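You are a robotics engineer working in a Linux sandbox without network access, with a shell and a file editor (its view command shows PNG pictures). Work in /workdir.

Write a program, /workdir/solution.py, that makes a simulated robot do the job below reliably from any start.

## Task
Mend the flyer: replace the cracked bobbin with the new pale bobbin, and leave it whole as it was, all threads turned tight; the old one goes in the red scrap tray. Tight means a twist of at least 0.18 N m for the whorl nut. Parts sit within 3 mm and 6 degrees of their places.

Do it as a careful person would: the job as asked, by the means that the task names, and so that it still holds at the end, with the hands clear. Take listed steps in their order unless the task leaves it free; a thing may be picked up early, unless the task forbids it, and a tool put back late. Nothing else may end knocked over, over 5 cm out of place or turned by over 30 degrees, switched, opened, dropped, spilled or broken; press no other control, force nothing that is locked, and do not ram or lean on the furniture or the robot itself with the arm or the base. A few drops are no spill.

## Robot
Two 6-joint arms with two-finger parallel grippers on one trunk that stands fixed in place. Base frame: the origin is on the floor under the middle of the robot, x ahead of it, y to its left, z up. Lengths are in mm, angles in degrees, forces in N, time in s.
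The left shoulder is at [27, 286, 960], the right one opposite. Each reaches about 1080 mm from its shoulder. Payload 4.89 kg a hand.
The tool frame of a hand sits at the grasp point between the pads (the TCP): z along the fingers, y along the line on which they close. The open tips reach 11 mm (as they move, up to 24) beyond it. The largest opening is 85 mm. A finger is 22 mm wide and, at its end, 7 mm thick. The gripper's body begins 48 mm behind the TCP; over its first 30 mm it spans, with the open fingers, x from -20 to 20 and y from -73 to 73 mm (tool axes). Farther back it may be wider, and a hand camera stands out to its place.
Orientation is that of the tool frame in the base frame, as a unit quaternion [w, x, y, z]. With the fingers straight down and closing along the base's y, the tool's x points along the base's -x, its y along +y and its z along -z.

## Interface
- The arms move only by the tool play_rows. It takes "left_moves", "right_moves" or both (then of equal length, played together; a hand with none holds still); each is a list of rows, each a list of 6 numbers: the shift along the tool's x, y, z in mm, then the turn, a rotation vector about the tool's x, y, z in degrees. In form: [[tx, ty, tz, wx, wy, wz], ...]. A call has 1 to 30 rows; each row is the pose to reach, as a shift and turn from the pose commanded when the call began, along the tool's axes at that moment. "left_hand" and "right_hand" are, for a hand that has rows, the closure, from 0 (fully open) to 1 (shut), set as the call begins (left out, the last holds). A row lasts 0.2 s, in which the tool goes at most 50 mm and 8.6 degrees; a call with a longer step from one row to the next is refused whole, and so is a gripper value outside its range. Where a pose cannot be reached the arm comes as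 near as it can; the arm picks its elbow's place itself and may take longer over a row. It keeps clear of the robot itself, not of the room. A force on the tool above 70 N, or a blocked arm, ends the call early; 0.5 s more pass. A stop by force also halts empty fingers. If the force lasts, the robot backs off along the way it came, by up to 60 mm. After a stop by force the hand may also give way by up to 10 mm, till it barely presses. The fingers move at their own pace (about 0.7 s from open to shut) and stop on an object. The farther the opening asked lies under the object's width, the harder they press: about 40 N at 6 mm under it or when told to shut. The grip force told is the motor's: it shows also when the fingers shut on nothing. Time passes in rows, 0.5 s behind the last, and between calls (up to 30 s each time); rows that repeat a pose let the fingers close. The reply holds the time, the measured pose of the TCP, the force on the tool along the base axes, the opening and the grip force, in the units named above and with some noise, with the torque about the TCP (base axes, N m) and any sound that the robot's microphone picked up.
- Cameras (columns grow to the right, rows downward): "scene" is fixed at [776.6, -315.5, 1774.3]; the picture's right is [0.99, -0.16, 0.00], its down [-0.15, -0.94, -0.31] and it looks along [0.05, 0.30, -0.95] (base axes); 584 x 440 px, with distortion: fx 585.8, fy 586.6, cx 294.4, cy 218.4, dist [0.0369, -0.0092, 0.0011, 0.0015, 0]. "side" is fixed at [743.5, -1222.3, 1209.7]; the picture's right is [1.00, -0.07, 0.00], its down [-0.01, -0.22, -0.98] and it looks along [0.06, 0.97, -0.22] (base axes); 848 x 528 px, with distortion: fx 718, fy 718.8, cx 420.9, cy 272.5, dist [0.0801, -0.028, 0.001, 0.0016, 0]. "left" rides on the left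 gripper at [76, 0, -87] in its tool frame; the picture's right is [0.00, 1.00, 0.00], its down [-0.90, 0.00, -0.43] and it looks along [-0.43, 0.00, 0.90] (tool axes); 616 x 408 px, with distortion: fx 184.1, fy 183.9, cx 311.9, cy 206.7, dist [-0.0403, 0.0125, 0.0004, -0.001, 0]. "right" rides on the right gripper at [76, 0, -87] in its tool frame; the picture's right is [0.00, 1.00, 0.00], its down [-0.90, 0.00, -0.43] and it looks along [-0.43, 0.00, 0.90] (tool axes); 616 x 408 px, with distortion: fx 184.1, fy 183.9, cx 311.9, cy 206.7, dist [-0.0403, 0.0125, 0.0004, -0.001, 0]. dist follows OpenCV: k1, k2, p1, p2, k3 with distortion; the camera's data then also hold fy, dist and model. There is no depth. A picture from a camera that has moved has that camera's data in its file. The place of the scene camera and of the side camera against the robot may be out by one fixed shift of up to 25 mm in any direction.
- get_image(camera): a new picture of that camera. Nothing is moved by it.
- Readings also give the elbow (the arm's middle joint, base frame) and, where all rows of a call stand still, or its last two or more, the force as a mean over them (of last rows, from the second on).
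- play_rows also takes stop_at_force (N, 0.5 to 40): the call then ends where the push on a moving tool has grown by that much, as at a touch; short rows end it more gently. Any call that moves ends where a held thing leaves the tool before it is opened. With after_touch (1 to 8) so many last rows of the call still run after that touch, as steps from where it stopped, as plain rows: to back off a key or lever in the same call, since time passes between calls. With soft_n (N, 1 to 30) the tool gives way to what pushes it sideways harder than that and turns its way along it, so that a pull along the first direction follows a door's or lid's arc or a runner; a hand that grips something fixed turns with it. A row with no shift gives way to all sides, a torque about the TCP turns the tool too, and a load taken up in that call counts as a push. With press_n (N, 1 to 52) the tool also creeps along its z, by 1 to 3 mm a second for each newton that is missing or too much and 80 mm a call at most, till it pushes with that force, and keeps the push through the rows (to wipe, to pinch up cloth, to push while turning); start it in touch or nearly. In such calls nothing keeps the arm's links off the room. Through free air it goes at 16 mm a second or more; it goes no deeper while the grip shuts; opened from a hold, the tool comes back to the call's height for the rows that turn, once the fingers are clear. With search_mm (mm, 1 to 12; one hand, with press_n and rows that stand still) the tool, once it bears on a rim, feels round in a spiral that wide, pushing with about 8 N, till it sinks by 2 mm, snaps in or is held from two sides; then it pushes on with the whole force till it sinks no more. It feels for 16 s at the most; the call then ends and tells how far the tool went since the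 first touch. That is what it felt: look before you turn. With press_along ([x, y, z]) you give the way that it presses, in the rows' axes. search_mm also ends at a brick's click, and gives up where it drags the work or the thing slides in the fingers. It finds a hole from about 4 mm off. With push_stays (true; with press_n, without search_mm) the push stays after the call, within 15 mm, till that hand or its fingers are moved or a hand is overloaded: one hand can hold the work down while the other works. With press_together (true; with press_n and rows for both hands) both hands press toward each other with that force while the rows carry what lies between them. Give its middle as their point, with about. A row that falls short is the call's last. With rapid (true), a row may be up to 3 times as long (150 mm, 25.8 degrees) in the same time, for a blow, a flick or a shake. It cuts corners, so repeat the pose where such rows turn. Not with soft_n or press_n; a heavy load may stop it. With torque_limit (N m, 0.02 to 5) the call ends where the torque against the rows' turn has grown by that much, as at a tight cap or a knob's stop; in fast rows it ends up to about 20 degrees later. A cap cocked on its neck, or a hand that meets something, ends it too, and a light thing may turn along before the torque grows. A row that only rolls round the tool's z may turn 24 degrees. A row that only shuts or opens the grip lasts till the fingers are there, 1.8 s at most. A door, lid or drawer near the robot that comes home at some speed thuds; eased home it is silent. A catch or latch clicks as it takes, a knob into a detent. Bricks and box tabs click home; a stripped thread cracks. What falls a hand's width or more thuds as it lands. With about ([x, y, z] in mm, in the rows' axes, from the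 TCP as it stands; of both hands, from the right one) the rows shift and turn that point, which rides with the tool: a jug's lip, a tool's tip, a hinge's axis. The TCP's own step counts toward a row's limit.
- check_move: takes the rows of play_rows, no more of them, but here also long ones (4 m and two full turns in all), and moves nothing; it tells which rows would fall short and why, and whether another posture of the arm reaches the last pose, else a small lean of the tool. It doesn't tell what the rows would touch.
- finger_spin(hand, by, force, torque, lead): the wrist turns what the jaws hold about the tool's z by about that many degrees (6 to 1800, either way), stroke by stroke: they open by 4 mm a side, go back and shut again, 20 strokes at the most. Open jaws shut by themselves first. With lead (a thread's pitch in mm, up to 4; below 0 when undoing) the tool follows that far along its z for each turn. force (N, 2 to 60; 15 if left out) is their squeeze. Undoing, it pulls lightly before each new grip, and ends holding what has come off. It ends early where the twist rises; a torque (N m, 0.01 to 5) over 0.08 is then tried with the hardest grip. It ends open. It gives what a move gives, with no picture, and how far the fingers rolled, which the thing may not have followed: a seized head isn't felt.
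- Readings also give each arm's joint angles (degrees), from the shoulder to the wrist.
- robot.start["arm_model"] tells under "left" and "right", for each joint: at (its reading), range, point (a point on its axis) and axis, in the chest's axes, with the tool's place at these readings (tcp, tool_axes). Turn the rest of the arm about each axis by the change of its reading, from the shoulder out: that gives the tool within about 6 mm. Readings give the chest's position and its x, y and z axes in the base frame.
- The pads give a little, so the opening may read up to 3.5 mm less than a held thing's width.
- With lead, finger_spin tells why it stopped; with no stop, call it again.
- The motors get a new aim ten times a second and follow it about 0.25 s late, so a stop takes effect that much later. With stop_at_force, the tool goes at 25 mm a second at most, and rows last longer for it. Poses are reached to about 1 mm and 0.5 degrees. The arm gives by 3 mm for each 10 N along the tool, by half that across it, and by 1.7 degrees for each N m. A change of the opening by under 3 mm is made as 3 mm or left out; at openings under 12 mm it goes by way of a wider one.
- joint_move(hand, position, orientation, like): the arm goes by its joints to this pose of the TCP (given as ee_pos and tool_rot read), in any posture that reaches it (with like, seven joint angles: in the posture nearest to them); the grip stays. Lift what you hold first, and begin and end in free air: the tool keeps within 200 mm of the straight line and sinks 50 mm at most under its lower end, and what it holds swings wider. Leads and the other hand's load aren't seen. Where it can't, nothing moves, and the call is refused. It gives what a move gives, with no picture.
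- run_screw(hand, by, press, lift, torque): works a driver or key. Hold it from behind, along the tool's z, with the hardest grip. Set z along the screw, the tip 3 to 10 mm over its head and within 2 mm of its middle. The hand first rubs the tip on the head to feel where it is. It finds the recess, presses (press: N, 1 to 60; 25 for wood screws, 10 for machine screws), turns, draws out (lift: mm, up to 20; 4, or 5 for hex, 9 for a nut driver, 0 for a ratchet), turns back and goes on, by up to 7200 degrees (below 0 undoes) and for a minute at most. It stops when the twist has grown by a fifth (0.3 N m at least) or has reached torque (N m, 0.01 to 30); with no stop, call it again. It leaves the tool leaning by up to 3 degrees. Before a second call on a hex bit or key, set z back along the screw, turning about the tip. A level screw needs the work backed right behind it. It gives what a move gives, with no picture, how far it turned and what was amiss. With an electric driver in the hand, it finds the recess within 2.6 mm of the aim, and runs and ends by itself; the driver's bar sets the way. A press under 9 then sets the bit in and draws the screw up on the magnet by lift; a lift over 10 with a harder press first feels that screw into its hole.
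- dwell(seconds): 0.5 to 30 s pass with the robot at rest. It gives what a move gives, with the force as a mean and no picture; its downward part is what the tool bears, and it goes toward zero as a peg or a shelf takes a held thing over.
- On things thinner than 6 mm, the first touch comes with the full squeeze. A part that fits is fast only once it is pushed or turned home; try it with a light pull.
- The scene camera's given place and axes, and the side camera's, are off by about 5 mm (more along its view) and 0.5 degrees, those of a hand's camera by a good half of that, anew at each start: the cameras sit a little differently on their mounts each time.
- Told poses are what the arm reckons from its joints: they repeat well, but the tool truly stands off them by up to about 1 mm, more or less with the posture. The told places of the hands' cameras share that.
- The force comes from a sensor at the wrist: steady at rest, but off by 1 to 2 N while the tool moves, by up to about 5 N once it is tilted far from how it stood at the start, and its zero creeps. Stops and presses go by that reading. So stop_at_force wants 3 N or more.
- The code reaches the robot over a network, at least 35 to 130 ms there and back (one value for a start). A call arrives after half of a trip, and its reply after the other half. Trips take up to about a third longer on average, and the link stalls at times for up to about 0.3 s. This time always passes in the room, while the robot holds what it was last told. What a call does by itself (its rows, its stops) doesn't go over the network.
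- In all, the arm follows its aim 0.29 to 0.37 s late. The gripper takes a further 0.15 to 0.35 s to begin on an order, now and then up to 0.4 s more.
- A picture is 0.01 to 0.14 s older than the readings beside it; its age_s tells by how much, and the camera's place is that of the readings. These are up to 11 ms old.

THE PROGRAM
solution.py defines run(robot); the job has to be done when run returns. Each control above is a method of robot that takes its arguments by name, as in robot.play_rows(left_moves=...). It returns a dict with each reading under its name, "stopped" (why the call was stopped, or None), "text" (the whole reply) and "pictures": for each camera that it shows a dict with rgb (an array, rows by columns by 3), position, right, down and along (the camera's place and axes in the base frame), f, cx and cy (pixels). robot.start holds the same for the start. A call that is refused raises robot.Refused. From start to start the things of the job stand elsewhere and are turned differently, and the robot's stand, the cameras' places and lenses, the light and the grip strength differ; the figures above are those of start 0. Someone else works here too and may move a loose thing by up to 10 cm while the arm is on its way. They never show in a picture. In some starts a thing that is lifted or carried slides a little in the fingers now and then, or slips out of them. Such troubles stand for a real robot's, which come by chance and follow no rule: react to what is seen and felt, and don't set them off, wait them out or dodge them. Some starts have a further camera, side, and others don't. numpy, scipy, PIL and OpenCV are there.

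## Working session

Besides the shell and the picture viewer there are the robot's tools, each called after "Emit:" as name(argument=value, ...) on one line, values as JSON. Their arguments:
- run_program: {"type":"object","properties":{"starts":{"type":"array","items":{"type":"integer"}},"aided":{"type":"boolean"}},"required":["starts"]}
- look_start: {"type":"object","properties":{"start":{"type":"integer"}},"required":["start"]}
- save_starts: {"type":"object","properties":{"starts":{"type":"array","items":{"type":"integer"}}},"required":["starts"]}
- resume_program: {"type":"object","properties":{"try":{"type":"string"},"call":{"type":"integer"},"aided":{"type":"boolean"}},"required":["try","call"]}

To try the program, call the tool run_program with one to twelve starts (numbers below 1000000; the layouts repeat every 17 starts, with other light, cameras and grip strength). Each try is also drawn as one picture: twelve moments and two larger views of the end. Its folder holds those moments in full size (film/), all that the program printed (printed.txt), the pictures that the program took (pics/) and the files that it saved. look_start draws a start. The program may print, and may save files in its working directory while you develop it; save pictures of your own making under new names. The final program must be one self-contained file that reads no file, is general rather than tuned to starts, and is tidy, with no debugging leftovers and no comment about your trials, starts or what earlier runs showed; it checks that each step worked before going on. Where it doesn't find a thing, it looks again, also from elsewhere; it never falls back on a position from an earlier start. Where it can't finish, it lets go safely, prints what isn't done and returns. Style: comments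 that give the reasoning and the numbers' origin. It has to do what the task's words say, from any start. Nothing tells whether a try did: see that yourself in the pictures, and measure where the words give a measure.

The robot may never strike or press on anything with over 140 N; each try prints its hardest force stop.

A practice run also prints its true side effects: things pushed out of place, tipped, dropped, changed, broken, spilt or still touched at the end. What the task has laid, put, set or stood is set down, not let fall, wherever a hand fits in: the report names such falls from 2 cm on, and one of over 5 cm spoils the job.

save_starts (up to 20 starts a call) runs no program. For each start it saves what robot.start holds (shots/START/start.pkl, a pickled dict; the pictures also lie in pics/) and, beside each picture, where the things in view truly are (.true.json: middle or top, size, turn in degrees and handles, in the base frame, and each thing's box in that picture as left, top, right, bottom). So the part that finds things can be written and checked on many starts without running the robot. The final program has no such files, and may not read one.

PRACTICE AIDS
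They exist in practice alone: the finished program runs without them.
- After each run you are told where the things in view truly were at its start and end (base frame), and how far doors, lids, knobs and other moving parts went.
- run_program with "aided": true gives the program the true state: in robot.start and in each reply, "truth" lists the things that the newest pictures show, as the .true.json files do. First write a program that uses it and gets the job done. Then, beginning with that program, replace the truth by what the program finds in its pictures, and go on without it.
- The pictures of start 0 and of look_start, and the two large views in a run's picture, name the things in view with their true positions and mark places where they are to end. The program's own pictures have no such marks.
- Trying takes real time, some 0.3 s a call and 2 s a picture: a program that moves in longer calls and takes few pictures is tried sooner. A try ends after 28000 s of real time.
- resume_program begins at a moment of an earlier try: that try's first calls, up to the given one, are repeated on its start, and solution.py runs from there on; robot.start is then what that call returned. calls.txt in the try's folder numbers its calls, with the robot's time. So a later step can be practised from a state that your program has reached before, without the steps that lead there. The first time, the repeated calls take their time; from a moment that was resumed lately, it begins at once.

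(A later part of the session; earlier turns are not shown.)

```bash
cd /workdir && cat src/b_hand.py src/c_bench.py
```

```text
# -------------------------------------------------------------------------------------- moving

def finger_reach(gap):
    """How far the fingertips stand beyond the TCP; they swing forward as they close."""
    return float(np.interp(gap, [0, 26, 40, 56, 70, 85], [23.8, 23.6, 22.4, 19.7, 16.2, 10.8]))


def lowest_tip(rotation):
    """The middle of the lowest face, edge or corner of the shut fingers' end, in the tool frame."""
    return np.append(-np.clip(8 * rotation[2, :2], -1, 1) * (11, 7), finger_reach(0))


def gripper_pieces(gap):
    """Corners of the gripper's convex pieces in the tool frame: two pads, two links, the body."""
    tip, inner = finger_reach(gap), gap / 2
    pad = list(product((-11, 11), (inner, inner + 7), (tip, tip - 38)))
    link = [(x * side, y, z) for side in (-1, 1) for x, y, z in (
        (11, inner + 8, tip - 12), (13, inner + 22, tip - 40), (13, inner, tip - 38),
        (20, max(inner + 31, 62), -55), (20, 73, -78), (20, 10, -78))]
    body = np.array(list(product((-20, 20), (-40, 40), (-48, -78))))
    return [np.array(piece) * (1, side, 1) for piece in (pad, link) for side in (-1, 1)] + [body]


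@lru_cache
def hand_spheres(gap):
    """The whole hand as spheres (x, y, z, radius) in the tool frame."""
    points = np.vstack([(piece[:, None] + piece).reshape(-1, 3) / 2 for piece in gripper_pieces(gap)])
    housing = [(0, 0, -120, 45), (0, 0, -155, 45), (0, 0, -190, 45), (45, 0, -110, 20)]
    housing += [(*36 * bearing(angle)[:2], -86, 10) for angle in range(0, 360, 20)]
    camera = [(76, y, -97, 22) for y in (-22, 0, 22)]
    return np.vstack([np.pad(np.unique(points, axis=0), ((0, 0), (0, 1))), housing, camera])


def tool_pose(pose, held, closing):
    """The tool's position and rotation at which a part, held so, is at pose."""
    def frame(axis, across):
        normal = unit(np.cross(axis, across))
        return np.column_stack([axis, np.cross(normal, axis), normal])

    rotation = frame(pose.axis, closing) @ frame(held.axis, np.eye(3)[1]).T
    return pose.centre - rotation @ held.centre, rotation


class Hand:
    """One arm with its gripper and camera."""
    # The lengths of the links, from the arm model.
    UPPER_ARM, FOREARM, SIDEWAYS, KNUCKLE, TOOL = 425.0, 392.0, 134.0, 100.0, 242.0
    ROLL_LIMIT = 166.0      # the last joint turns 175 either way
    OPEN = 85.0

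    def __init__(self, robot, side):
        self.robot, self.side, self.reply = robot, side, robot.start
        self.sign = 1 if side == "left" else -1
        self.shoulder = np.add(robot.start["chest position"], robot.start["arm_model"][side]["point"][0])
        self.mount, self.calibrated = np.zeros(6), False
        self.load, self.held = None, None       # the part in the fingers, and the hold on it

    def reading(self, name):
        return np.array(self.reply[f"{self.side}_{name}"], float)

    @property
    def position(self):
        return self.reading("ee_pos")

    @property
    def rotation(self):
        return Rotation.from_quat(np.roll(self.reading("tool_rot"), -1)).as_matrix()

    @property
    def gap(self):
        return float(self.reading("finger_gap"))

    @property
    def load_pose(self):
        return Pose(self.position + self.rotation @ self.held.centre, self.rotation @ self.held.axis)

    def note_load(self, pose):
        self.held = Hold((pose.centre - self.position) @ self.rotation, pose.axis @ self.rotation,
                         self.held.width)

    def check_load(self):
        part = self.load
        if part and (abs(self.gap - self.held.width) > 5 or self.reading("grip_force") < 5
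                     or "left the tool" in (self.reply["stopped"] or "")):
            self.load = None
            raise Setback(f"the {part.name} is not in the fingers")

    def wrist(self, position, pointing):
        """The wrist's three joints, from the tool back, and the axis of the middle one.

        That axis shrinks from unit length to zero as the wrist nears its singular posture.
        """
        last = position - self.TOOL * pointing
        swing = np.degrees(np.arcsin(min(1.0, self.SIDEWAYS / apart(last, self.shoulder))))
        across = bearing(azimuth(last - self.shoulder) + self.sign * swing + 90)
        bend = np.cross(pointing, across)
        middle = last - self.KNUCKLE * unit(bend)
        return np.array([last, middle, middle + self.sign * self.SIDEWAYS * across]), bend

    def arm_spheres(self, position, pointing):
        """Wrist and forearm as spheres (x, y, z, radius), with a good margin; the elbow is up."""
        joints, _ = self.wrist(position, pointing)
        span = np.linalg.norm(self.shoulder - joints[2])
        back = (self.shoulder - joints[2]) / span
        cos = (self.FOREARM ** 2 + span ** 2 - self.UPPER_ARM ** 2) / (2 * self.FOREARM * span)
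        forearm = cos * back + np.sqrt(1 - cos ** 2) * unit(UP - back[2] * back)
        return np.array([(*point, 85) for point in [*joints, *(joints[2] + np.outer([90, 180], forearm))]])

    def slack(self, position, pointing=-UP):
        """How far the arm is there from being stretched, folded up, singular or at the other's shoulder."""
        joints, bend = self.wrist(position, pointing)
        span = np.linalg.norm(joints[2] - self.shoulder)
        return min(self.UPPER_ARM + self.FOREARM - span, span - 190, 1000 * (np.linalg.norm(bend) - 0.45),
                   apart([position, joints[0]], self.shoulder * (1, -1, 1)).min() - 350)

    def roll(self, position, rotation):
        """The last joint's angle at a pose, about the tool's z."""
        bend = self.wrist(position, rotation[:, 2])[1]
        return float(np.degrees(np.arctan2(bend @ rotation[:, 1], -bend @ rotation[:, 0])))

    def rolled(self, position, roll, pointing=-UP):
        """The rotation with that angle; at 0 the camera is on the side of the shoulder."""
        back = -unit(self.wrist(position, pointing)[1])
        x = Rotation.from_rotvec(roll * pointing, degrees=True).apply(back)
        return np.column_stack([x, np.cross(pointing, x), pointing])

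    def within_reach(self, position, ceiling):
        """The nearest place at that height where the hand can point straight down and rise to ceiling."""
        outward = bearing(azimuth(position - self.shoulder))
        places = (position + shift * outward for shift in sorted(range(-900, 400, 10), key=abs))
        return next(place for place in places
                    if min(self.slack(place), self.slack(at_height(place, ceiling))) > 15)

    def play(self, rows, gap=None, **options):
        """Play rows; True if a touch or a torque that was asked for has ended them."""
        options[f"{self.side}_moves"] = np.asarray(rows, float).tolist()
        if gap is not None:
            options[f"{self.side}_hand"] = float(np.clip(1 - gap / self.OPEN, 0, 1))
        self.reply = self.robot.play_rows(**options)
        self.check_load()
        stopped = self.reply["stopped"]
        if stopped and "asked" not in stopped:
            raise Snag(f"the {self.side} arm was stopped: {stopped}")
        return bool(stopped)

    def grip(self, part, pose, held):
        """Shut the fingers on a part, which is at pose."""
        self.play([np.zeros(6)], gap=0)
        self.load, self.held = part, held
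        self.note_load(pose)
        self.check_load()

    def release(self):
        """Open by 8 mm on either side."""
        self.load = None
        self.play([np.zeros(6)], gap=self.gap + 16)

    def move(self, position, rotation=None, step=45.0, **options):
        """Go in a straight line; True if a touch has ended the move.

        The last joint goes straight from its angle to the new one, so it never meets its limits.
        """
        start, before = self.position, self.rotation
        after = before if rotation is None else rotation
        swing = Rotation.align_vectors([after[:, 2]], [before[:, 2]])[0].as_rotvec()
        rolls = self.roll(start, before), self.roll(position, after)
        for rows in count(int(np.linalg.norm(position - start) / step) + 1):
            shares = np.linspace(0, 1, rows + 1)
            points = start + np.outer(shares, position - start)
            pointing = Rotation.from_rotvec(np.outer(shares, swing)).apply(before[:, 2])
            frames = Rotation.from_matrix(
                list(map(self.rolled, points, np.interp(shares, (0, 1), rolls), pointing)))
            if np.degrees((frames[:-1].inv() * frames[1:]).magnitude()).max() < 8.4:
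                break
            if rows > 300:
                raise Stuck(f"the {self.side} arm has no smooth way to {position.round()}")
        for first in range(0, rows, 20):        # 20 rows turn by less than half a turn
            these, origin = slice(first + 1, first + 21), frames[first].inv()
            if self.play(np.hstack([origin.apply(points[these] - points[first]),
                                    (origin * frames[these]).as_rotvec(degrees=True)]), **options):
                return True
            if np.linalg.norm(self.position - points[these][-1]) > 8:
                raise Setback(f"the {self.side} arm fell short of {position.round()}")
        return False

    def settle(self, position, rotation, **options):
        """Move, and take out the error that a long move leaves."""
        self.move(position, rotation, **options)
        if np.linalg.norm(self.position - position) > 0.5:
            self.move(position, rotation)

    def back_off(self, distance=STANDOFF):
        self.move(self.position - distance * self.rotation[:, 2], step=15)

    def feel(self, position, rotation=None, step=2.0, force=4.0):
        """Creep toward a place; True at a touch. Rows of 2 mm overrun it by 3 mm, or 10 N."""
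        return self.move(position, rotation, step, stop_at_force=force)

    def push(self, depth):
        """Aim deeper along the fingers, and stand still for a mean of the force: 2 to 3 N for each mm."""
        self.play([(0, 0, depth, 0, 0, 0)] * 2)

    def twist(self, angle, step=23.6, lead=0.0, **options):
        """Roll about the tool's z, and advance by lead for each turn; True if a torque has ended it."""
        rows = int(np.ceil(abs(angle) / step))
        each = np.array([0, 0, lead / 360, 0, 0, 1]) * angle / max(rows, 1)
        return any(self.play(np.outer(range(1, min(30, rows - done) + 1), each), **options)
                   for done in range(0, rows, 30))

    def look(self, past_load=True):
        """A view from the hand's camera, without the gripper and, if wanted, without its load."""
        view = View(self.robot.get_image(camera=self.side)["pictures"][self.side], self.mount)
        for piece in gripper_pieces(self.gap):
            view.mask(self.position + piece @ self.rotation.T)
        if self.load and past_load:
            view.mask(self.load.outline(self.load_pose, view.eye)[0])
        return view


# ------------------------------------------------------------------------------- the workplace

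class Bench:
    """What is known of the workplace, and the choices that follow from it."""

    def __init__(self, board, flyer, tray):
        self.board, self.flyer, self.tray = board, flyer, tray
        # The heights of the parts on the spindle, and the poses of the others.
        self.stack, self.loose = {part: part.seat for part in (OLD_BOBBIN, SPACER, WHORL, NUT)}, {}
        self.snags = []     # where a hand was as it met something

    @classmethod
    def seen_in(cls, view):
        """The bench if the view shows board, flyer and tray, else None."""
        middle = view.eye + view.axes[2] * (WORK_HEIGHT - view.eye[2]) / view.axes[2][2]
        board = find_box(view, BLUE, BOARD_SIZE, middle, 450, range(0, 180, 2))
        if not board:
            return None
        flyer, tray = (find_box(view, colour, size, board.top + size[2] * UP, 380, range(0, 180, 4),
                                lambda points: board.inset(points) > 0)
                       for colour, size in ((WOOD, BLOCK_SIZE), (RED, TRAY_SIZE)))
        if not (flyer and tray):
            return None
        bench = cls(board, flyer, tray)
        pose = best_of(search_part(view, NEW_BOBBIN, board.top, 400, [UP], lambda _: bench.level))
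        if pose:
            bench.loose[NEW_BOBBIN] = pose
        return bench

    @property
    def level(self):
        return self.board.top[2]

    def set_level(self, level):
        rise = level - self.level
        for point in [self.board.top, self.flyer.top, self.tray.top] + [p.centre for p in self.loose.values()]:
            point[2] += rise

    def on_spindle(self, height):
        return at_height(self.flyer.top, self.level + height)

    def seat(self, part):
        return Pose(self.on_spindle(part.seat), UP)

    @property
    def poses(self):
        return {part: Pose(self.on_spindle(height), UP) for part, height in self.stack.items()} | self.loose

    def forget(self, part):
        self.stack.pop(part, None)
        self.loose.pop(part, None)

    def remember(self, part, pose):
        if apart(pose.centre, self.flyer.top) < part.bore:
            self.stack[part] = max(part.seat, pose.centre[2] - self.level)
        else:
            self.loose[part] = pose

    def in_tray(self, part):
        return self.tray.inset(self.poses[part].centre) > part.radius

    def floor(self, points, margin=0.0):
        """The height of block, tray floor, board or table under the points."""
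        over = [box.inset(points) > -margin for box in (self.flyer, self.tray, self.board)]
        return self.level + np.select(over, [BLOCK_TOP, TRAY_FLOOR, 0], -BOARD_SIZE[2])

    def resting(self, part, point, axis=UP, above=0.0):
        return Pose(at_height(point, self.floor(point) + part.depth_below(axis) + above), axis)

    def room(self, points, but=None):
        """The distance of the points from all that stands on the board, but for one part."""
        fixed = [Box(self.on_spindle(top), self.flyer.yaw, size).distance(points) for top, size in FLYER_BULK]
        walls = np.maximum(np.abs(self.tray.inset(points) - 2) - 2, points[..., 2] - self.tray.top[2])
        parts = [part.distance(pose, points) for part, pose in self.poses.items() if part is not but]
        return np.min(fixed + [walls] + parts, axis=0)

    @property
    def backward(self):
        return self.board.axes[1] * np.sign(self.board.axes[1] @ self.board.top)

    def behind(self, points):
        """How far the points lie behind the board's far edge."""
        return (points - self.board.top) @ self.backward - BOARD_SIZE[1] / 2

    def before_leaflet(self, points, free=0.0):
        """The least distance of the points from the leaflet, if the table is free so far behind the board."""
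        lean = np.radians(LEAFLET_LEAN)
        return ((np.clip(free, *LEAFLET_FOOT) - self.behind(points)) * np.cos(lean)
                + (points[..., 2] - self.level) * np.sin(lean))

    def room_at(self, part, pose, points):
        """The distance of the points from all but the part at pose, behind which the leaflet must be."""
        free = self.behind(pose.centre) + part.radius + 4
        return np.minimum(self.room(points, part), self.before_leaflet(points, free))

    def in_sight(self, points, eye):
        rays = points[:, None] + np.arange(6.0, 220, 4)[:, None] * unit(eye - points)[:, None]
        return self.room(rays).min(axis=1) > 0

    def track(self, box, colour, views):
        """Follow a box, which may have been moved by 100 mm; False if the views don't show it."""
        found = (find_box(view, colour, box.size, box.top, 130, box.yaw + np.arange(-40, 41, 4))
                 for view in views)
        rough = next(filter(None, found), None)
        if not rough:
            return False

        def moved(change):
            return Box(rough.top + (*change[:2], 0), rough.yaw + change[2], box.size)

        fine = moved(fit_edges(views, lambda change, view: moved(change).outline(),
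                               lambda change, view, points: self.in_sight(points, view.eye),
                               np.array([10, 10, 5]), (5, 3, 1.5, 1.5)))
        box.top, box.yaw = fine.top, fine.yaw
        return True

    def news(self, part, before, now):
        """The places where the part's colour has turned up between two views, the largest first."""
        grid = self.board.top + square_grid(600, 2)
        grid[..., 2] = self.floor(grid) + part.half
        changed = (np.abs(cv2.blur(now.tint - before.tint, (3, 3))) > (0.07, 0.07, 0.15)).any(axis=2)
        fresh = (changed & (now.likeness(part.colour) > 0.3)) * now.open
        plan = cv2.morphologyEx(now.read(fresh, now.project(grid)), cv2.MORPH_OPEN, np.ones((3, 3)))
        _, _, stats, middles = cv2.connectedComponentsWithStats(cv2.dilate(plan, np.ones((7, 7))))
        largest = 1 + np.argsort(-stats[1:, cv2.CC_STAT_AREA])
        places = [grid[int(row), int(column)] for column, row in middles[largest]]
        return [place for place in places if self.behind(place) < LEAFLET_FOOT[1]
                and all(apart(place, pose.centre) > other.radius for other, pose in self.loose.items())]

    def possible(self, part, pose):
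        """Whether something could bear the part there (unlike its picture on the leaflet), and no
        other part is known to be in that place."""
        support = min(self.room(pose.centre), pose.centre[2] - self.floor(pose.centre, part.radius))
        # Even two bobbins that lie flange to barrel keep their middles 0.7 diameters apart.
        taken = any(other.distance(there, pose.centre) < 0
                    or np.linalg.norm(there.centre - pose.centre) < 0.7 * (part.least + other.least)
                    for other, there in self.poses.items())
        return support < np.hypot(part.radius, part.half) + 3 and not taken

    def find(self, part, views, near):
        """The part's pose, if two of the views agree on it within 30 mm of near; else None."""
        level, rough, floors = [], [], [self.floor]
        if apart(near, self.flyer.top) < 60:        # it may hang on the spindle, or lie on the stack
            rough += [self.seat(part), best_along(views, part, self.seat(part), UP, range(0, 110, 2))]
            level += rough
            floors += [lambda _, top=self.level + height + other.half: top
                       for other, height in self.stack.items()]
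        for view in views:
            for floor in floors:
                level += guess_part(view, part, near, 30, part.resting_axes(), floor)
            # One view leaves open how high a propped part lies: the others settle that.
            guesses = guess_part(view, part, near, 30, part.resting_axes() + part.leaning_axes(), self.floor, 2.5)
            rough += [best_along(views, part, pose, view.eye - pose.centre, range(-30, 50, 2)) for pose in guesses]
        # Mostly it lies level. A pose in which it is propped on something must fit clearly better.
        fitted = ([(1.0, fit_resting(views, part, pose)) for pose in level]
                  + [(0.88, fit_part(views, part, pose, 10 * np.eye(3), 0.2 * np.eye(3), (4, 2.5, 1.5)))
                     for pose in rough])
        found = best_of((credit * sorted(match_part(view, part, pose)[0] for view in views)[-2], pose)
                        for credit, pose in fitted if self.possible(part, pose))
        if found and part.reversible and found.axis[2] < 0:
            return Pose(found.centre, -found.axis)
        return found

    def free_spot(self, part, hands):
        """A spot on the board with room around it, off the edges and in reach of the hands."""
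        spots = self.board.top + square_grid(350, 15).reshape(-1, 3)
        spots = spots[self.board.inset(spots) > 45]
        slack = np.array([min(hand.slack(spot + height * UP) for hand in hands for height in (20, 285))
                          for spot in spots])
        room = np.min([self.room(spots + 4 * UP, part)] + [apart(spots, snag) for snag in self.snags], axis=0)
        merit = (np.minimum(room, 110) + 3 * np.minimum(room, 70) + 3 * np.minimum(slack, 20)
                 + 0.6 * np.minimum(self.board.inset(spots), 130) - 0.1 * apart(spots, self.flyer.top))
        return spots[merit.argmax()]

    def way_out(self, part):
        """The level shift that takes a part farthest from what is around it."""
        pose = self.loose[part]
        ways = 35 * np.array([bearing(angle) for angle in range(0, 360, 15)])
        points = pose.centre + np.linspace(0.3, 1, 4)[:, None, None] * ways
        room = np.minimum(self.room_at(part, pose, points), np.abs(self.board.inset(points)))
        return ways[room.sum(axis=0).argmax()]

    def ease(self, hand, part, pose, held, position, rotation):
        """How well the hand can get to a tool pose at the part: the more the better; 0 if not.

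        Without a hold, the fingers are shut.
        """
        pointing, roll = rotation[:, 2], hand.roll(position, rotation)
        back = position - STANDOFF * pointing
        way = [position, (position + back) / 2, back, at_height(back, max(back[2], self.travel_height(part)))]
        slack = min(hand.slack(place, pointing) for place in way)
        if slack < 12 or abs(roll) > Hand.ROLL_LIMIT:
            return 0.0
        gaps = [held.opening, held.width - 3] if held else [0]
        shape = np.vstack([hand_spheres(gap) for gap in gaps])
        spheres = np.vstack([np.column_stack([place + shape[:, :3] @ rotation.T, shape[:, 3]]) for place in way]
                            + [hand.arm_spheres(place, pointing) for place in way])
        # A loaded hand has to make do with the hold it has got; it lowers its load by feel.
        points, radii = spheres[:, :3], spheres[:, 3] + (-2 if hand.load else 2.2)
        room = min(self.room_at(part, pose, points) - radii)
        room -= 4 * sum(apart(snag, position) < 30 for snag in self.snags)
        if min(room, (points[:, 2] - radii - self.floor(points, 2)).min()) < 0:
            return 0.0
        # It also turns as little as it can; an empty hand leaves its wrist the most play.
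        wanted = hand.roll(hand.position, hand.rotation) if hand.load else 0
        return min(room, 25) + min(slack, 200) / 20 + (360 - abs(roll - wanted)) / 20

    def approach(self, hand, part, pose, held):
        """The best tool pose for the part at pose, held so, or None. The fingers close about level."""
        spins = Rotation.from_rotvec(np.outer(range(0, 360, 15), pose.axis), degrees=True)
        closings = spins.apply(bearing(azimuth(pose.axis) + 90))
        choices = [tool_pose(pose, held, closing) for closing in closings if abs(closing[2]) < 0.6]
        ease = [self.ease(hand, part, pose, held, position, rotation) * (1 - abs(rotation[2, 1]))
                if rotation[2, 2] < -0.4 else 0 for position, rotation in choices]
        return choices[np.argmax(ease)] if max(ease) > 0 else None

    def plan(self, part, goals, hands, steepest=180):
        """A hand, a hold and one of the goals such that the part can be taken and put there."""
        pose = self.poses[part]
        for hand, held in product(hands, holds(part, pose.lean, steepest)):
            if self.approach(hand, part, pose, held):
                for goal in goals:
                    if self.approach(hand, part, goal, held):
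                        return hand, held, goal
        return None

    def travel_height(self, load=None):
        """The height of the TCP at which the hand and its load pass over the spindle."""
        return self.level + SPINDLE_TIP + max(60, 25 + 2 * load.half if load else 0)


def holds(part, lean=0.0, steepest=180):
    """Ways to hold a part that leans so; those with upright and widely opened fingers first.

    A hand that leans keeps its lower corner off the floor by taking the rim with that corner.
    A bobbin that has rolled against something leaves no room at its rim, but at its barrel.
    """
    def hold(pitch, height, radius, bite, shift, clearance):
        axis = np.array([np.sin(np.radians(pitch)), 0, -np.cos(np.radians(pitch))])
        return Hold((shift, 0, finger_reach(2 * radius) - bite) - height * axis, axis, 2 * radius, clearance)

    pitches = sorted(range(-steepest, steepest + 1, 10), key=lambda pitch: abs(abs(pitch) - lean))
    for clearance, pitch, bite, shift in product((8, 4), pitches, (part.bite, part.bite / 3), (0, -3, 3, -6, 6)):
        yield hold(pitch, part.rim, part.radius, bite, shift, clearance)
    if part.steps is BOBBIN_STEPS:
        yield from (hold(pitch, 0, part.steps[1][2], 9, 0, 5) for pitch in pitches if 70 <= abs(pitch) <= 110)
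```

```bash
cd /workdir && sed -n 1,330p src/d_job.py
```

```text
# ------------------------------------------------------------------------------------- the job

class Job:
    """The steps of the job. The main hand does all work at the spindle."""

    def __init__(self, robot):
        self.robot = robot
        self.hands = [Hand(robot, side) for side in ("right", "left")]      # the main hand first
        self.out = list(self.hands)                                         # those that aren't parked
        self.bench, self.first_scene = None, None

    @property
    def main(self):
        return self.hands[0]

    # Getting about

    def travel(self, hand, position, rotation=None, gap=None, alone=True):
        """Go up, across and down to a pose, once the other hand is out of the way."""
        if alone:
            self.park(but=hand)
        if hand not in self.out:
            self.out.append(hand)
        height = self.bench.travel_height(hand.load) if self.bench else hand.position[2]
        rotation = hand.rolled(position, 0) if rotation is None else rotation
        if hand.position[2] < height - 3:
            hand.move(at_height(hand.position, height))
        hand.move(at_height(position, max(height, position[2])), rotation, gap=gap)
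        if position[2] < height:
            hand.move(position, rotation)

    def park(self, but=None):
        for hand in [hand for hand in self.out if hand is not but]:
            self.travel(hand, PARKED * (1, hand.sign, 1), alone=False)
            self.out.remove(hand)

    def viewpoint(self, hand, position):
        """The nearest place in reach where the open fingers stay clear of the leaflet."""
        bench = self.bench
        if not bench:
            return hand.within_reach(position, position[2])
        position = position - max(0, bench.behind(position) - 50) * bench.backward
        return hand.within_reach(position, bench.travel_height())

    def look_from(self, hand, position):
        self.travel(hand, self.viewpoint(hand, position), gap=Hand.OPEN)
        return hand.look()

    def look_around(self, hand, position):
        """Four views from around a place: the camera stands 76 mm off the wrist's axis."""
        position = self.viewpoint(hand, position)
        self.travel(hand, position, hand.rolled(position, -135), Hand.OPEN)
        views = [hand.look()]
        for _ in range(3):
            hand.twist(90)
            views.append(hand.look())
        return views

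    # Finding things

    def scene(self, mount):
        self.park()
        return View(self.robot.get_image(camera="scene")["pictures"]["scene"], mount)

    def wide_views(self):
        """Views of the whole workplace: the scene camera's, then the hands' from several places."""
        self.first_scene = self.scene(np.zeros(6))
        yield self.first_scene
        for (x, y), hand in product(((450, 150), (650, 350), (400, 500), (650, 0)), self.hands):
            yield self.look_from(hand, np.array([x, y * hand.sign, PARKED[2]]))

    def survey(self):
        """Find the things, feel the height of the board and calibrate the main hand's camera."""
        bench = self.bench = next(filter(None, map(Bench.seen_in, self.wide_views())), None)
        if not bench:
            raise Stuck("the board with the flyer and the tray is nowhere to be seen")
        self.hands.sort(key=lambda hand: -hand.slack(bench.on_spindle(SPINDLE_TIP + 25)))
        hand, seeming = self.main, bench.board.top.copy()
        spot = bench.free_spot(None, [hand]) + finger_reach(0) * UP
        self.travel(hand, spot + 30 * UP, gap=0)
        if not hand.feel(spot - 50 * UP):
            raise Stuck("the board is not where it seems to be")
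        bench.set_level(hand.position[2] - finger_reach(0))
        self.calibrate(hand)
        # The scene camera stands off its told place by as much as it has misplaced the board.
        self.first_scene.mount[:3] = self.first_scene.axes @ (bench.board.top - seeming)
        if NEW_BOBBIN not in bench.loose:
            self.locate(NEW_BOBBIN)

    def calibrate(self, hand):
        """Find how the camera truly sits on the hand, from the flyer as it is seen from all sides.

        The main hand does so first, and finds the flyer's exact place with it.
        """
        bench, first = self.bench, hand is self.main
        views = [self.look_from(hand, bench.on_spindle(300))]
        if first:
            if not bench.track(bench.flyer, WOOD, views):
                self.find_again(bench.flyer, WOOD, "flyer")
        views += self.look_around(hand, bench.on_spindle(SPINDLE_TIP + 30))
        flyer, mount = bench.flyer, hand.mount

        def model(change, view):
            block = Box(flyer.top + change[6:9], flyer.yaw + change[9], BLOCK_SIZE)
            nut = Pose(bench.on_spindle(NUT.seat) + (*change[6:8], 0), UP)
            return [np.vstack(pair) for pair in zip(
                block.outline(), NUT.circles(nut, view.eye, [(NUT.half, NUT.radius), (NUT.half, NUT.bore)]))]

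        def shown(change, view, points):
            return np.where(points[:, 2] > bench.level + NUT.seat, first, bench.in_sight(points, view.eye))

        spread = np.array([3, 3, 3, 0.3, 0.3, 0.3] + ([5, 5, 1, 3] if first else [0.01] * 4))
        change = fit_edges(views, model, shown, spread, (7, 5, 4, 2.5, 1.5, 1.5), lambda c: mount + c[:6])
        hand.mount, hand.calibrated = mount + change[:6], True
        if first:
            flyer.top, flyer.yaw = flyer.top + (*change[6:8], 0), flyer.yaw + change[9]
            for view in views:
                view.mount = hand.mount
            if np.median([match_part(view, NUT, bench.seat(NUT)) for view in views]) < LIKELY:
                raise Stuck("the flyer's nut is not where it should be")
            bench.track(bench.board, BLUE, views)

    def find_again(self, box, colour, name):
        """Look for a box from above its last place, and then from farther off."""
        above = at_height(box.top, self.bench.travel_height())
        if not (self.bench.track(box, colour, [self.look_from(self.main, above)])
                or self.bench.track(box, colour, self.look_around(self.main, above + 100 * UP))):
            raise Stuck(f"the {name} is nowhere to be seen")

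    def views_of(self, part, near, closely):
        """Views from around a place where the part may be, by a hand that gets there."""
        bench = self.bench
        above = at_height(near, bench.level + SPINDLE_TIP + 30)
        hand = min(self.hands, key=lambda hand: max(60, apart(self.viewpoint(hand, above), above)))
        if not hand.calibrated:
            self.calibrate(hand)
        low = self.viewpoint(hand, at_height(near, bench.level + 110 + 2 * part.half))
        hub = low + 70 * UP     # as the wrist turns, the hand sweeps 100 mm around this point
        if closely and min(bench.room(hub), bench.before_leaflet(hub)) > 100:
            above = low
        views = self.look_around(hand, above)
        for box, colour in ((bench.flyer, WOOD), (bench.tray, RED)):
            if apart(box.top, hand.position) < 150:
                bench.track(box, colour, views)
        return views

    def sightings(self, part, places):
        """The spots, within 170 mm of each of the places, where something looks like the part."""
        bench = self.bench
        for place in places:
            pose = best_of((match, pose) for view in self.views_of(part, place, closely=False)
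                           for match, pose in search_part(view, part, place, 170, part.resting_axes(), bench.floor)
                           if bench.possible(part, pose))
            if pose:
                yield pose.centre

    def hints(self, part, last):
        """Places where a lost part may be: about where it was last, on the spindle, where the
        scene has changed, and at last anywhere on and around the board."""
        bench = self.bench
        yield last
        yield from self.sightings(part, [last])
        yield bench.flyer.top
        yield from bench.news(part, self.first_scene, self.scene(self.first_scene.mount))[:4]
        places = [bench.board.top + (along, across, 0) @ bench.board.axes
                  for along, across in product((-280, 0, 280), (-110, 110))]
        yield from self.sightings(part, sorted(places, key=lambda place: apart(place, last)))

    def locate(self, part):
        """Find a part that has fallen or been moved."""
        bench = self.bench
        last = bench.poses[part].centre if part in bench.poses else self.out[-1].position
        bench.forget(part)
        for near in self.hints(part, last):
            views = self.views_of(part, near, closely=True)
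            pose = bench.find(part, views, near)
            if pose and apart(pose.centre, near) > 25:      # it may have been cut off by the area's edge
                pose = bench.find(part, views, pose.centre)
            if pose:
                bench.remember(part, pose)
                return
        raise Stuck(f"the {part.name} is nowhere to be seen")

    def watch_flyer(self, hand):
        if not self.bench.track(self.bench.flyer, WOOD, [hand.look()]):
            raise Setback("the flyer is not under the hand")

    def watch_part(self, hand, part):
        """Note anew the pose of a loose part just before the fingers; False if it lies otherwise.

        In shade or behind another part, one picture may not show it. Then it is looked for from all
        sides, and the hand comes back if it was there after all.
        """
        bench, view, pose = self.bench, hand.look(), self.bench.loose[part]
        ways_up = [pose.axis] if part.reversible else [pose.axis, -pose.axis]
        seen = best_of(entry for axis in ways_up for entry in search_part(
            view, part, pose.centre, 30, [axis], lambda _, axis=axis: pose.centre[2] - part.depth_below(axis)))
        if seen:
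            bench.loose[part] = seen
            return seen.axis @ pose.axis > 0
        posture = hand.position, hand.rotation, hand.gap
        self.locate(part)
        seen = bench.poses[part]
        alike = abs(seen.axis @ pose.axis) if part.reversible else seen.axis @ pose.axis
        if alike < 0.98 or np.linalg.norm(seen.centre - pose.centre) > 5:
            return False
        bench.loose[part] = Pose(seen.centre, pose.axis)
        self.travel(hand, *posture)
        return True

    # Taking and putting

    def approach(self, hand, part, pose, held):
        choice = self.bench.approach(hand, part, pose, held)
        if not choice:
            raise Setback(f"the hand has no room with the {part.name}")
        return choice

    def pick(self, hand, part, held):
        """Take a part. False if it turns out to lie otherwise, which needs another plan."""
        bench = self.bench
        if not hand.calibrated:
            self.calibrate(hand)
        position, rotation = self.approach(hand, part, bench.poses[part], held)
        hover = position - STANDOFF * rotation[:, 2]
        if part in bench.stack:
            self.travel(hand, at_height(hover, bench.travel_height()), rotation, held.opening)
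            self.watch_flyer(hand)
        else:
            self.travel(hand, hover, rotation, held.opening)
            if not self.watch_part(hand, part):
                return False
        pose = bench.poses[part]
        position, rotation = tool_pose(pose, held, rotation[:, 1])
        hand.move(position - STANDOFF * rotation[:, 2], rotation)
        if hand.feel(position, rotation, step=4, force=5):
            raise Snag(f"the fingers met something on their way to the {part.name}")
        if part is NUT and part in bench.stack:
            self.unscrew()
        else:
            hand.grip(part, pose, held)
            if part in bench.loose:     # the fingers have pushed it to their middle
                hand.note_load(fit_resting([hand.look(past_load=False)], part, pose))
                hand.back_off()
        bench.forget(part)
        return True

    def lift_off(self, hand):
        """Draw the load off the spindle, if it is on it, without lifting the flyer (10 N)."""
        bench, pose = self.bench, hand.load_pose
        rise = bench.level + SPINDLE_TIP + 5 + hand.load.half - pose.centre[2]
        if rise < 0 or apart(pose.centre, bench.flyer.top) > 10:
            return
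        target = hand.position + rise * UP
        for _ in range(6):
            if not hand.feel(target, step=5, force=7):
                return
            target = target + 0.5 * unit(at_height(hand.reading("contact_force"), 0))
        raise Stuck(f"the {hand.load.name} jams on the spindle")

    def set_down(self, hand, goal):
        """Carry the load over a goal just above the floor, lower it till it touches and let go."""
        part = hand.load
        self.lift_off(hand)
        position, rotation = self.approach(hand, part, goal, hand.held)
        self.travel(hand, position - STANDOFF * rotation[:, 2], rotation)
        if not (hand.feel(position - 4 * UP, rotation, step=4) or hand.feel(position - 40 * UP, force=3)):
            raise Setback(f"nothing bears the {part.name}")
        # The corner of a leaning finger may touch down before the load does.
        if hand.position[2] - (position[2] - LANDING) > 6 + 14 * np.linalg.norm(rotation[2, :2]):
            raise Snag(f"something is in the way of the {part.name}")
        self.bench.loose[part] = self.bench.resting(part, hand.load_pose.centre, goal.axis)
        hand.release()
        hand.back_off()
        if not self.watch_part(hand, part):
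            raise Setback(f"the {part.name} has not stayed where it was put")

    def hand_over(self, giver):
        """Pass the load to the other hand, which takes it from its top, with the fingers crosswise."""
        bench, part = self.bench, giver.load
        taker, held = next(hand for hand in self.hands if hand is not giver), next(holds(part))
        if not taker.calibrated:
            self.calibrate(taker)
        best = (0, None, None, None)
        for heading, spin, side in product(range(30, 151, 10), range(0, 360, 45), (-1, 1)):
            pose = Pose(MEETING, bearing(heading * taker.sign))
            closing = Rotation.from_rotvec(spin * pose.axis, degrees=True).apply(UP)
            giving = tool_pose(pose, giver.held, closing)
            taking = tool_pose(pose, held, side * np.cross(pose.axis, closing))
            ease = min(bench.ease(giver, part, pose, giver.held, *giving),
                       bench.ease(taker, part, pose, held, *taking))
            best = max(best, (ease, pose, giving, taking), key=lambda entry: entry[0])
        ease, pose, giving, taking = best
        if not ease:
            raise Setback("the hands cannot meet")
        position, rotation = taking
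        self.travel(giver, *giving)
        self.travel(taker, position + 120 * pose.axis, rotation, held.opening, alone=False)
        giver.settle(*giving)
        taker.move(position + 25 * pose.axis, rotation)
        if taker.feel(position, rotation):
            taker.back_off(120)
            raise Setback("the hands touched each other")
        taker.grip(part, pose, held)
        giver.release()
        giver.back_off(120)
        return taker

    def put_aside(self, hand):
        """Set the load down on a free spot: upright if the hand can, else with its top toward the arm."""
        bench, part = self.bench, hand.load
        spot = bench.free_spot(part, self.hands)
        best = 3 * UP + unit(hand.shoulder - spot)
        for axis in sorted(part.resting_axes() + [-UP], key=lambda axis: -axis @ best):
            goal = bench.resting(part, spot, axis, LANDING)
            if bench.approach(hand, part, goal, hand.held):
                self.set_down(hand, goal)
                return
        raise Stuck(f"there is no place for the {part.name}")

    def rearrange(self, part):
        """Bring a part that lies badly or far off a step nearer to standing in both hands' reach."""
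        bench = self.bench
        spot, pose = bench.free_spot(part, self.hands), bench.poses[part]
        ends = [pose, Pose(pose.centre, -pose.axis)] if part.reversible and pose.lean > 45 else [pose]
        for axes, end in product(([UP], part.resting_axes()), ends):
            if part in bench.loose:
                bench.loose[part] = end
```

```bash
cd /workdir && sed -n 330,612p src/d_job.py
```

```text
                bench.loose[part] = end
            plan = bench.plan(part, [bench.resting(part, spot, axis, LANDING) for axis in axes], self.hands)
            if plan:
                hand, held, _ = plan
                if self.pick(hand, part, held):
                    upside_down = not part.reversible and held.axis[2] > 0.45
                    self.put_aside(self.hand_over(hand) if upside_down else hand)
                return
        self.drag_clear(part)
        self.locate(part)

    def drag_clear(self, part):
        """Press the shut fingers on a part that leaves them no room, and draw it into the open."""
        bench = self.bench
        if part not in bench.loose:
            raise Stuck("no hand can get at the spindle")
        pose, way = bench.loose[part], bench.way_out(part)
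        column = pose.centre + np.outer(np.arange(50), UP)
        top = column[part.distance(pose, column) <= 0][-1]
        for lean, hand in product(np.radians([0, 15, 30, 45]), self.hands):
            pointings = [np.sin(lean) * bearing(angle) - np.cos(lean) * UP for angle in range(0, 360, 30)]
            rotations = [hand.rolled(top, roll, pointing) for pointing in pointings for roll in range(-150, 151, 30)]
            choices = [(top - rotation @ lowest_tip(rotation), rotation) for rotation in rotations]
            ease = [bench.ease(hand, part, pose, None, *choice) for choice in choices]
            if max(ease) > 0:
                position, rotation = choices[np.argmax(ease)]
                self.travel(hand, position - STANDOFF * rotation[:, 2], rotation, 0)
                if hand.feel(position + 6 * rotation[:, 2], rotation):
                    shares = np.linspace(-0.5, 1, 18).clip(0)       # at rest till the push has built up
                    hand.play(np.outer(shares, [*way @ rotation, 0, 0, 0]), press_n=6, press_along=list(-rotation[2]))
                hand.back_off()
                return
        raise Stuck(f"the {part.name} lies where no hand can take it")

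    def fetch(self, part, goal, hands, exact=False):
        """Take a part so that it can be put at the goal; gives the hand that holds it.

        Only a part taken standing, by a hand that leans little, sits in the fingers exactly.
        """
        for _ in range(ATTEMPTS):
            standing = self.bench.poses[part].lean < 1
            plan = (standing or not exact) and self.bench.plan(part, [goal], hands, 30 if exact else 60)
            if not plan:
                self.rearrange(part)
            elif self.pick(plan[0], part, plan[1]):
                return plan[0]
        raise Stuck(f"the {part.name} cannot be taken the right way up")

    def follow_slide(self, hand):
        """Look whether the load has slid in the fingers, and if so, note where it sits now.

        Gives the line of sight, scaled to rise by 1 mm: a slide along it hardly shows.
        """
        view, part, pose = hand.look(past_load=False), hand.load, hand.load_pose
        forward, _, pointing = hand.rotation.T
        shifts = np.outer(np.arange(-8, 8.1, 0.5), forward)
        guesses = []
        for swing in range(-12, 13, 2) if part.half > part.radius else [0]:     # only a long part shows it
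            axis = unit(pose.axis + np.radians(swing) * forward)
            centre = pose.centre + part.rim * (pose.axis - axis)
            match = match_part(view, part, Pose(centre, axis), shifts)
            guesses.append((match.max(), Pose(centre + shifts[match.argmax()], axis)))
        match, seen = max(guesses, key=lambda entry: entry[0])
        if match > match_part(view, part, pose)[0] + 0.08:
            hand.note_load(fit_part([view], part, seen, [forward, pointing], [0.02 * forward], (2, 1.5)))
        return (view.eye - pose.centre) / (view.eye - pose.centre)[2]

    def slide_on(self, hand, height):
        """Lower the load along the spindle till it bears at that height, and let go.

        The bores leave under 1 mm of play. Where the part catches on the spindle's tip or
        shoulder, it is lifted a little and tried in rings around that place.
        """
        bench, part = self.bench, hand.load
        self.lift_off(hand)
        position, rotation = self.approach(hand, part, bench.seat(part), hand.held)
        self.travel(hand, at_height(position, bench.travel_height(part)), rotation)
        self.watch_flyer(hand)
        on_tip = bench.on_spindle(SPINDLE_TIP + part.half)
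        hand.move(*tool_pose(Pose(on_tip + 7 * UP, UP), hand.held, rotation[:, 1]))
        sight = self.follow_slide(hand)
        self.watch_flyer(hand)
        seated, rotation = tool_pose(Pose(bench.on_spindle(height), UP), hand.held, rotation[:, 1])
        rings = [radius * bearing(angle) for radius, step in ((0, 360), (0.9, 60), (1.8, 40), (2.7, 30))
                 for angle in range(0, 360, step)]
        tried, deepest, level = 0, np.inf, hand.position[2]
        while tried < len(rings):
            aim = seated + rings[tried]
            hand.settle(at_height(aim, level), rotation)
            touched = (level > aim[2] + 8 and hand.feel(aim + 5 * UP, rotation, step=4, force=5)
                       or hand.feel(aim - 12 * UP, rotation, force=5))
            if not touched:
                raise Setback(f"the {part.name} has missed the spindle")
            depth, slid = hand.position[2], on_tip[2] - hand.load_pose.centre[2]
            if depth < seated[2] + 4:
                bench.stack[part] = height
                hand.release()
                hand.back_off()
                return
            if np.isinf(deepest) and 2.2 < abs(slid) < 6:   # the tip's height tells what the camera couldn't
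                seated, deepest, tried = seated - slid * sight, depth, 0
            elif depth < deepest - 2:
                seated, deepest, tried = aim, depth, 1
            else:
                tried += 1
            level = depth + 2
            hand.move(at_height(hand.position, level))
        raise Setback(f"the {part.name} does not go onto the spindle")

    # The nut

    def grip_nut(self, roll):
        """Shut the fingers, which are above or around the nut, with the wrist at that roll.

        Gives the upward force and the torque about the spindle that the wrist reads without load.
        """
        hand, pose, held = self.main, self.bench.poses[NUT], next(holds(NUT))
        position = pose.centre + held.centre[2] * UP
        hand.twist(roll - hand.roll(hand.position, hand.rotation))
        if hand.feel(position, hand.rolled(position, roll), step=4, force=5):
            raise Setback("the fingers met something on their way to the whorl nut")
        idle = hand.reading("contact_force")[2], hand.reading("moment")[2]
        hand.grip(NUT, pose, held)
        return idle

    def thread_holds(self, idle_force):
        """Pull on the nut by 1 mm at a time, as the flyer weighs only 10 N; False if it comes along."""
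        hand = self.main
        for rise in range(1, 5):
            hand.push(-1)
            if hand.reading("contact_force")[2] < idle_force - 2.5:
                hand.push(rise)
                return True
        return False

    def unscrew(self):
        """Turn the nut off, stroke by stroke, and end holding it."""
        hand, stack = self.main, self.bench.stack
        for _ in range(12):
            if stack[NUT] < NUT.seat + THREAD_LENGTH - 2:
                idle_force, _ = self.grip_nut(STROKE / 2)
                hand.push(HOLD_DOWN)
                hand.twist(-STROKE, lead=PITCH)
                hand.push(-HOLD_DOWN)
            else:
                # On the thread's very end it can lock and take the flyer along, till it is turned
                # in a little. So begin with that, and go slowly: a stop comes 0.3 s late.
                idle_force, _ = self.grip_nut(STROKE / 2 - 30)
                hand.twist(30, 9)
                hand.twist(-STROKE, 9, PITCH, torque_limit=0.15)
            if not self.thread_holds(idle_force):
                return
            hand.release()
            stack[NUT] = min(stack[NUT] + PITCH * STROKE / 360, NUT.seat + THREAD_LENGTH)
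        raise Stuck("the whorl nut does not come off")

    def screw_on(self):
        """Run the nut, which rests on the thread, down to the whorl and make it tight."""
        hand, stack, taken = self.main, self.bench.stack, False
        for _ in range(12):
            idle_force, _ = self.grip_nut(-STROKE / 2)
            # A light push lets the thread take. The last turns are slow, as a stop comes 0.3 s late.
            feed = {"lead": PITCH} if taken else {"press_n": 3}
            bears = hand.twist(STROKE, 12 if stack[NUT] > NUT.seat + 1.5 else 6, torque_limit=0.12, **feed)
            taken = taken or self.thread_holds(idle_force)
            hand.release()
            if taken:
                stack[NUT] = max(stack[NUT] - PITCH * STROKE / 360, NUT.seat)
            if bears and self.tighten():
                return
        raise Setback("the whorl nut does not get tight")

    def tighten(self):
        """Turn on a little at a time; True if the nut has borne the full torque.

        The fingers slip round till they lie on two of the nut's ten flats, so 60 degrees are allowed.
        """
        hand = self.main
        _, idle_torque = self.grip_nut(0)
        torque = 0.0
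        hand.push(HOLD_DOWN)
        for _ in range(40):
            hand.twist(1.5)
            torque = max(torque, hand.reading("moment")[2] - idle_torque)
            if torque >= TIGHTER:
                break
        hand.push(-HOLD_DOWN)
        hand.release()
        print(f"The whorl nut is turned on with {torque:.2f} N m.")
        return torque >= TIGHT

    # The steps

    def take_off(self, part):
        goal = self.bench.resting(part, self.bench.free_spot(part, [self.main]), UP, LANDING)
        self.set_down(self.fetch(part, goal, [self.main]), goal)

    def scrap(self, part):
        bench = self.bench
        self.find_again(bench.tray, RED, "scrap tray")
        goal = bench.resting(part, bench.tray.top, UP, LANDING)
        hand = self.fetch(part, goal, self.hands)
        self.set_down(hand, goal)
        bench.track(bench.tray, RED, [hand.look()])
        if not bench.in_tray(part):
            raise Setback(f"the {part.name} is not in the tray")

    def check_scrap(self, part):
        """Take a last look into the tray, as someone else works here too."""
        self.locate(part)
        if not self.bench.in_tray(part):
            self.scrap(part)

    def put_on(self, part):
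        bench = self.bench
        hand = self.fetch(part, bench.seat(part), [self.main], exact=True)
        self.slide_on(hand, part.seat + (THREAD_LENGTH if part is NUT else 0))
        if part is NUT:
            self.screw_on()
        # A part that hangs on the spindle's shoulder feels as if it bore, and a nut on a
        # crossed thread gets tight as well. Both stand too high.
        views = self.look_around(hand, bench.on_spindle(SPINDLE_TIP + 30))
        bench.track(bench.flyer, WOOD, views)
        seat = bench.seat(part)
        seen = fit_part(views, part, best_along(views, part, seat, UP, range(-4, 20)), np.eye(3), [], (2, 1.5))
        if abs(seen.centre[2] - seat.centre[2]) > 2.5:
            raise Setback(f"the {part.name} is not down in its place")

    def free_hands(self):
        """Set down what a hand still holds, and draw empty fingers back."""
        for hand in sorted(self.out, key=lambda hand: bool(hand.load)):
            if hand.load:
                self.put_aside(hand)
            elif len(self.out) > 1 or hand.position[2] < self.bench.travel_height() - 3:
                if hand.reading("grip_force") > 5:
                    hand.release()
                hand.back_off()

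    def persist(self, step, part):
        """Do a step; after a setback, find the part anew and try again."""
        for attempt in range(ATTEMPTS):
            try:
                if attempt:
                    self.free_hands()
                    self.locate(part)
                step(part)
                return
            except Setback as setback:
                print(f"Setback: {setback}.")
                place = self.out[-1].position
                if isinstance(setback, Snag) and apart(place, self.bench.flyer.top) > 45:
                    self.bench.snags.append(place)      # at the spindle there is no other way to try
        raise Stuck(f"{ATTEMPTS} tries with the {part.name} have failed")

    def give_up(self):
        """Let go safely: whatever is held is lowered till it bears, and the hands are parked."""
        for hand in list(self.out):
            if hand.load:
                with suppress(Setback):
                    hand.feel(at_height(hand.position, self.bench.level), step=4)
                hand.release()
                hand.back_off()
        self.park()


def run(robot):
    job = Job(robot)
    steps = ([(job.take_off, part, "take off the") for part in (NUT, WHORL, SPACER)]
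             + [(job.scrap, OLD_BOBBIN, "scrap the")]
             + [(job.put_on, part, "put on the") for part in (NEW_BOBBIN, SPACER, WHORL)]
             + [(job.put_on, NUT, "put on and tighten the"), (job.check_scrap, OLD_BOBBIN, "check on the")])
    try:
        job.survey()
        while steps:
            job.persist(*steps[0][:2])
            steps.pop(0)
        job.park()
        print("The flyer is mended, and the cracked bobbin is in the scrap tray.")
    except (Stuck, Setback, robot.Refused) as trouble:
        left = ", ".join(f"{words} {part.name}" for _, part, words in steps) or "park the hands"
        print(f"Stopped: {trouble}. Not done: {left}.")
        with suppress(Stuck, Setback, robot.Refused):
            job.give_up()
```

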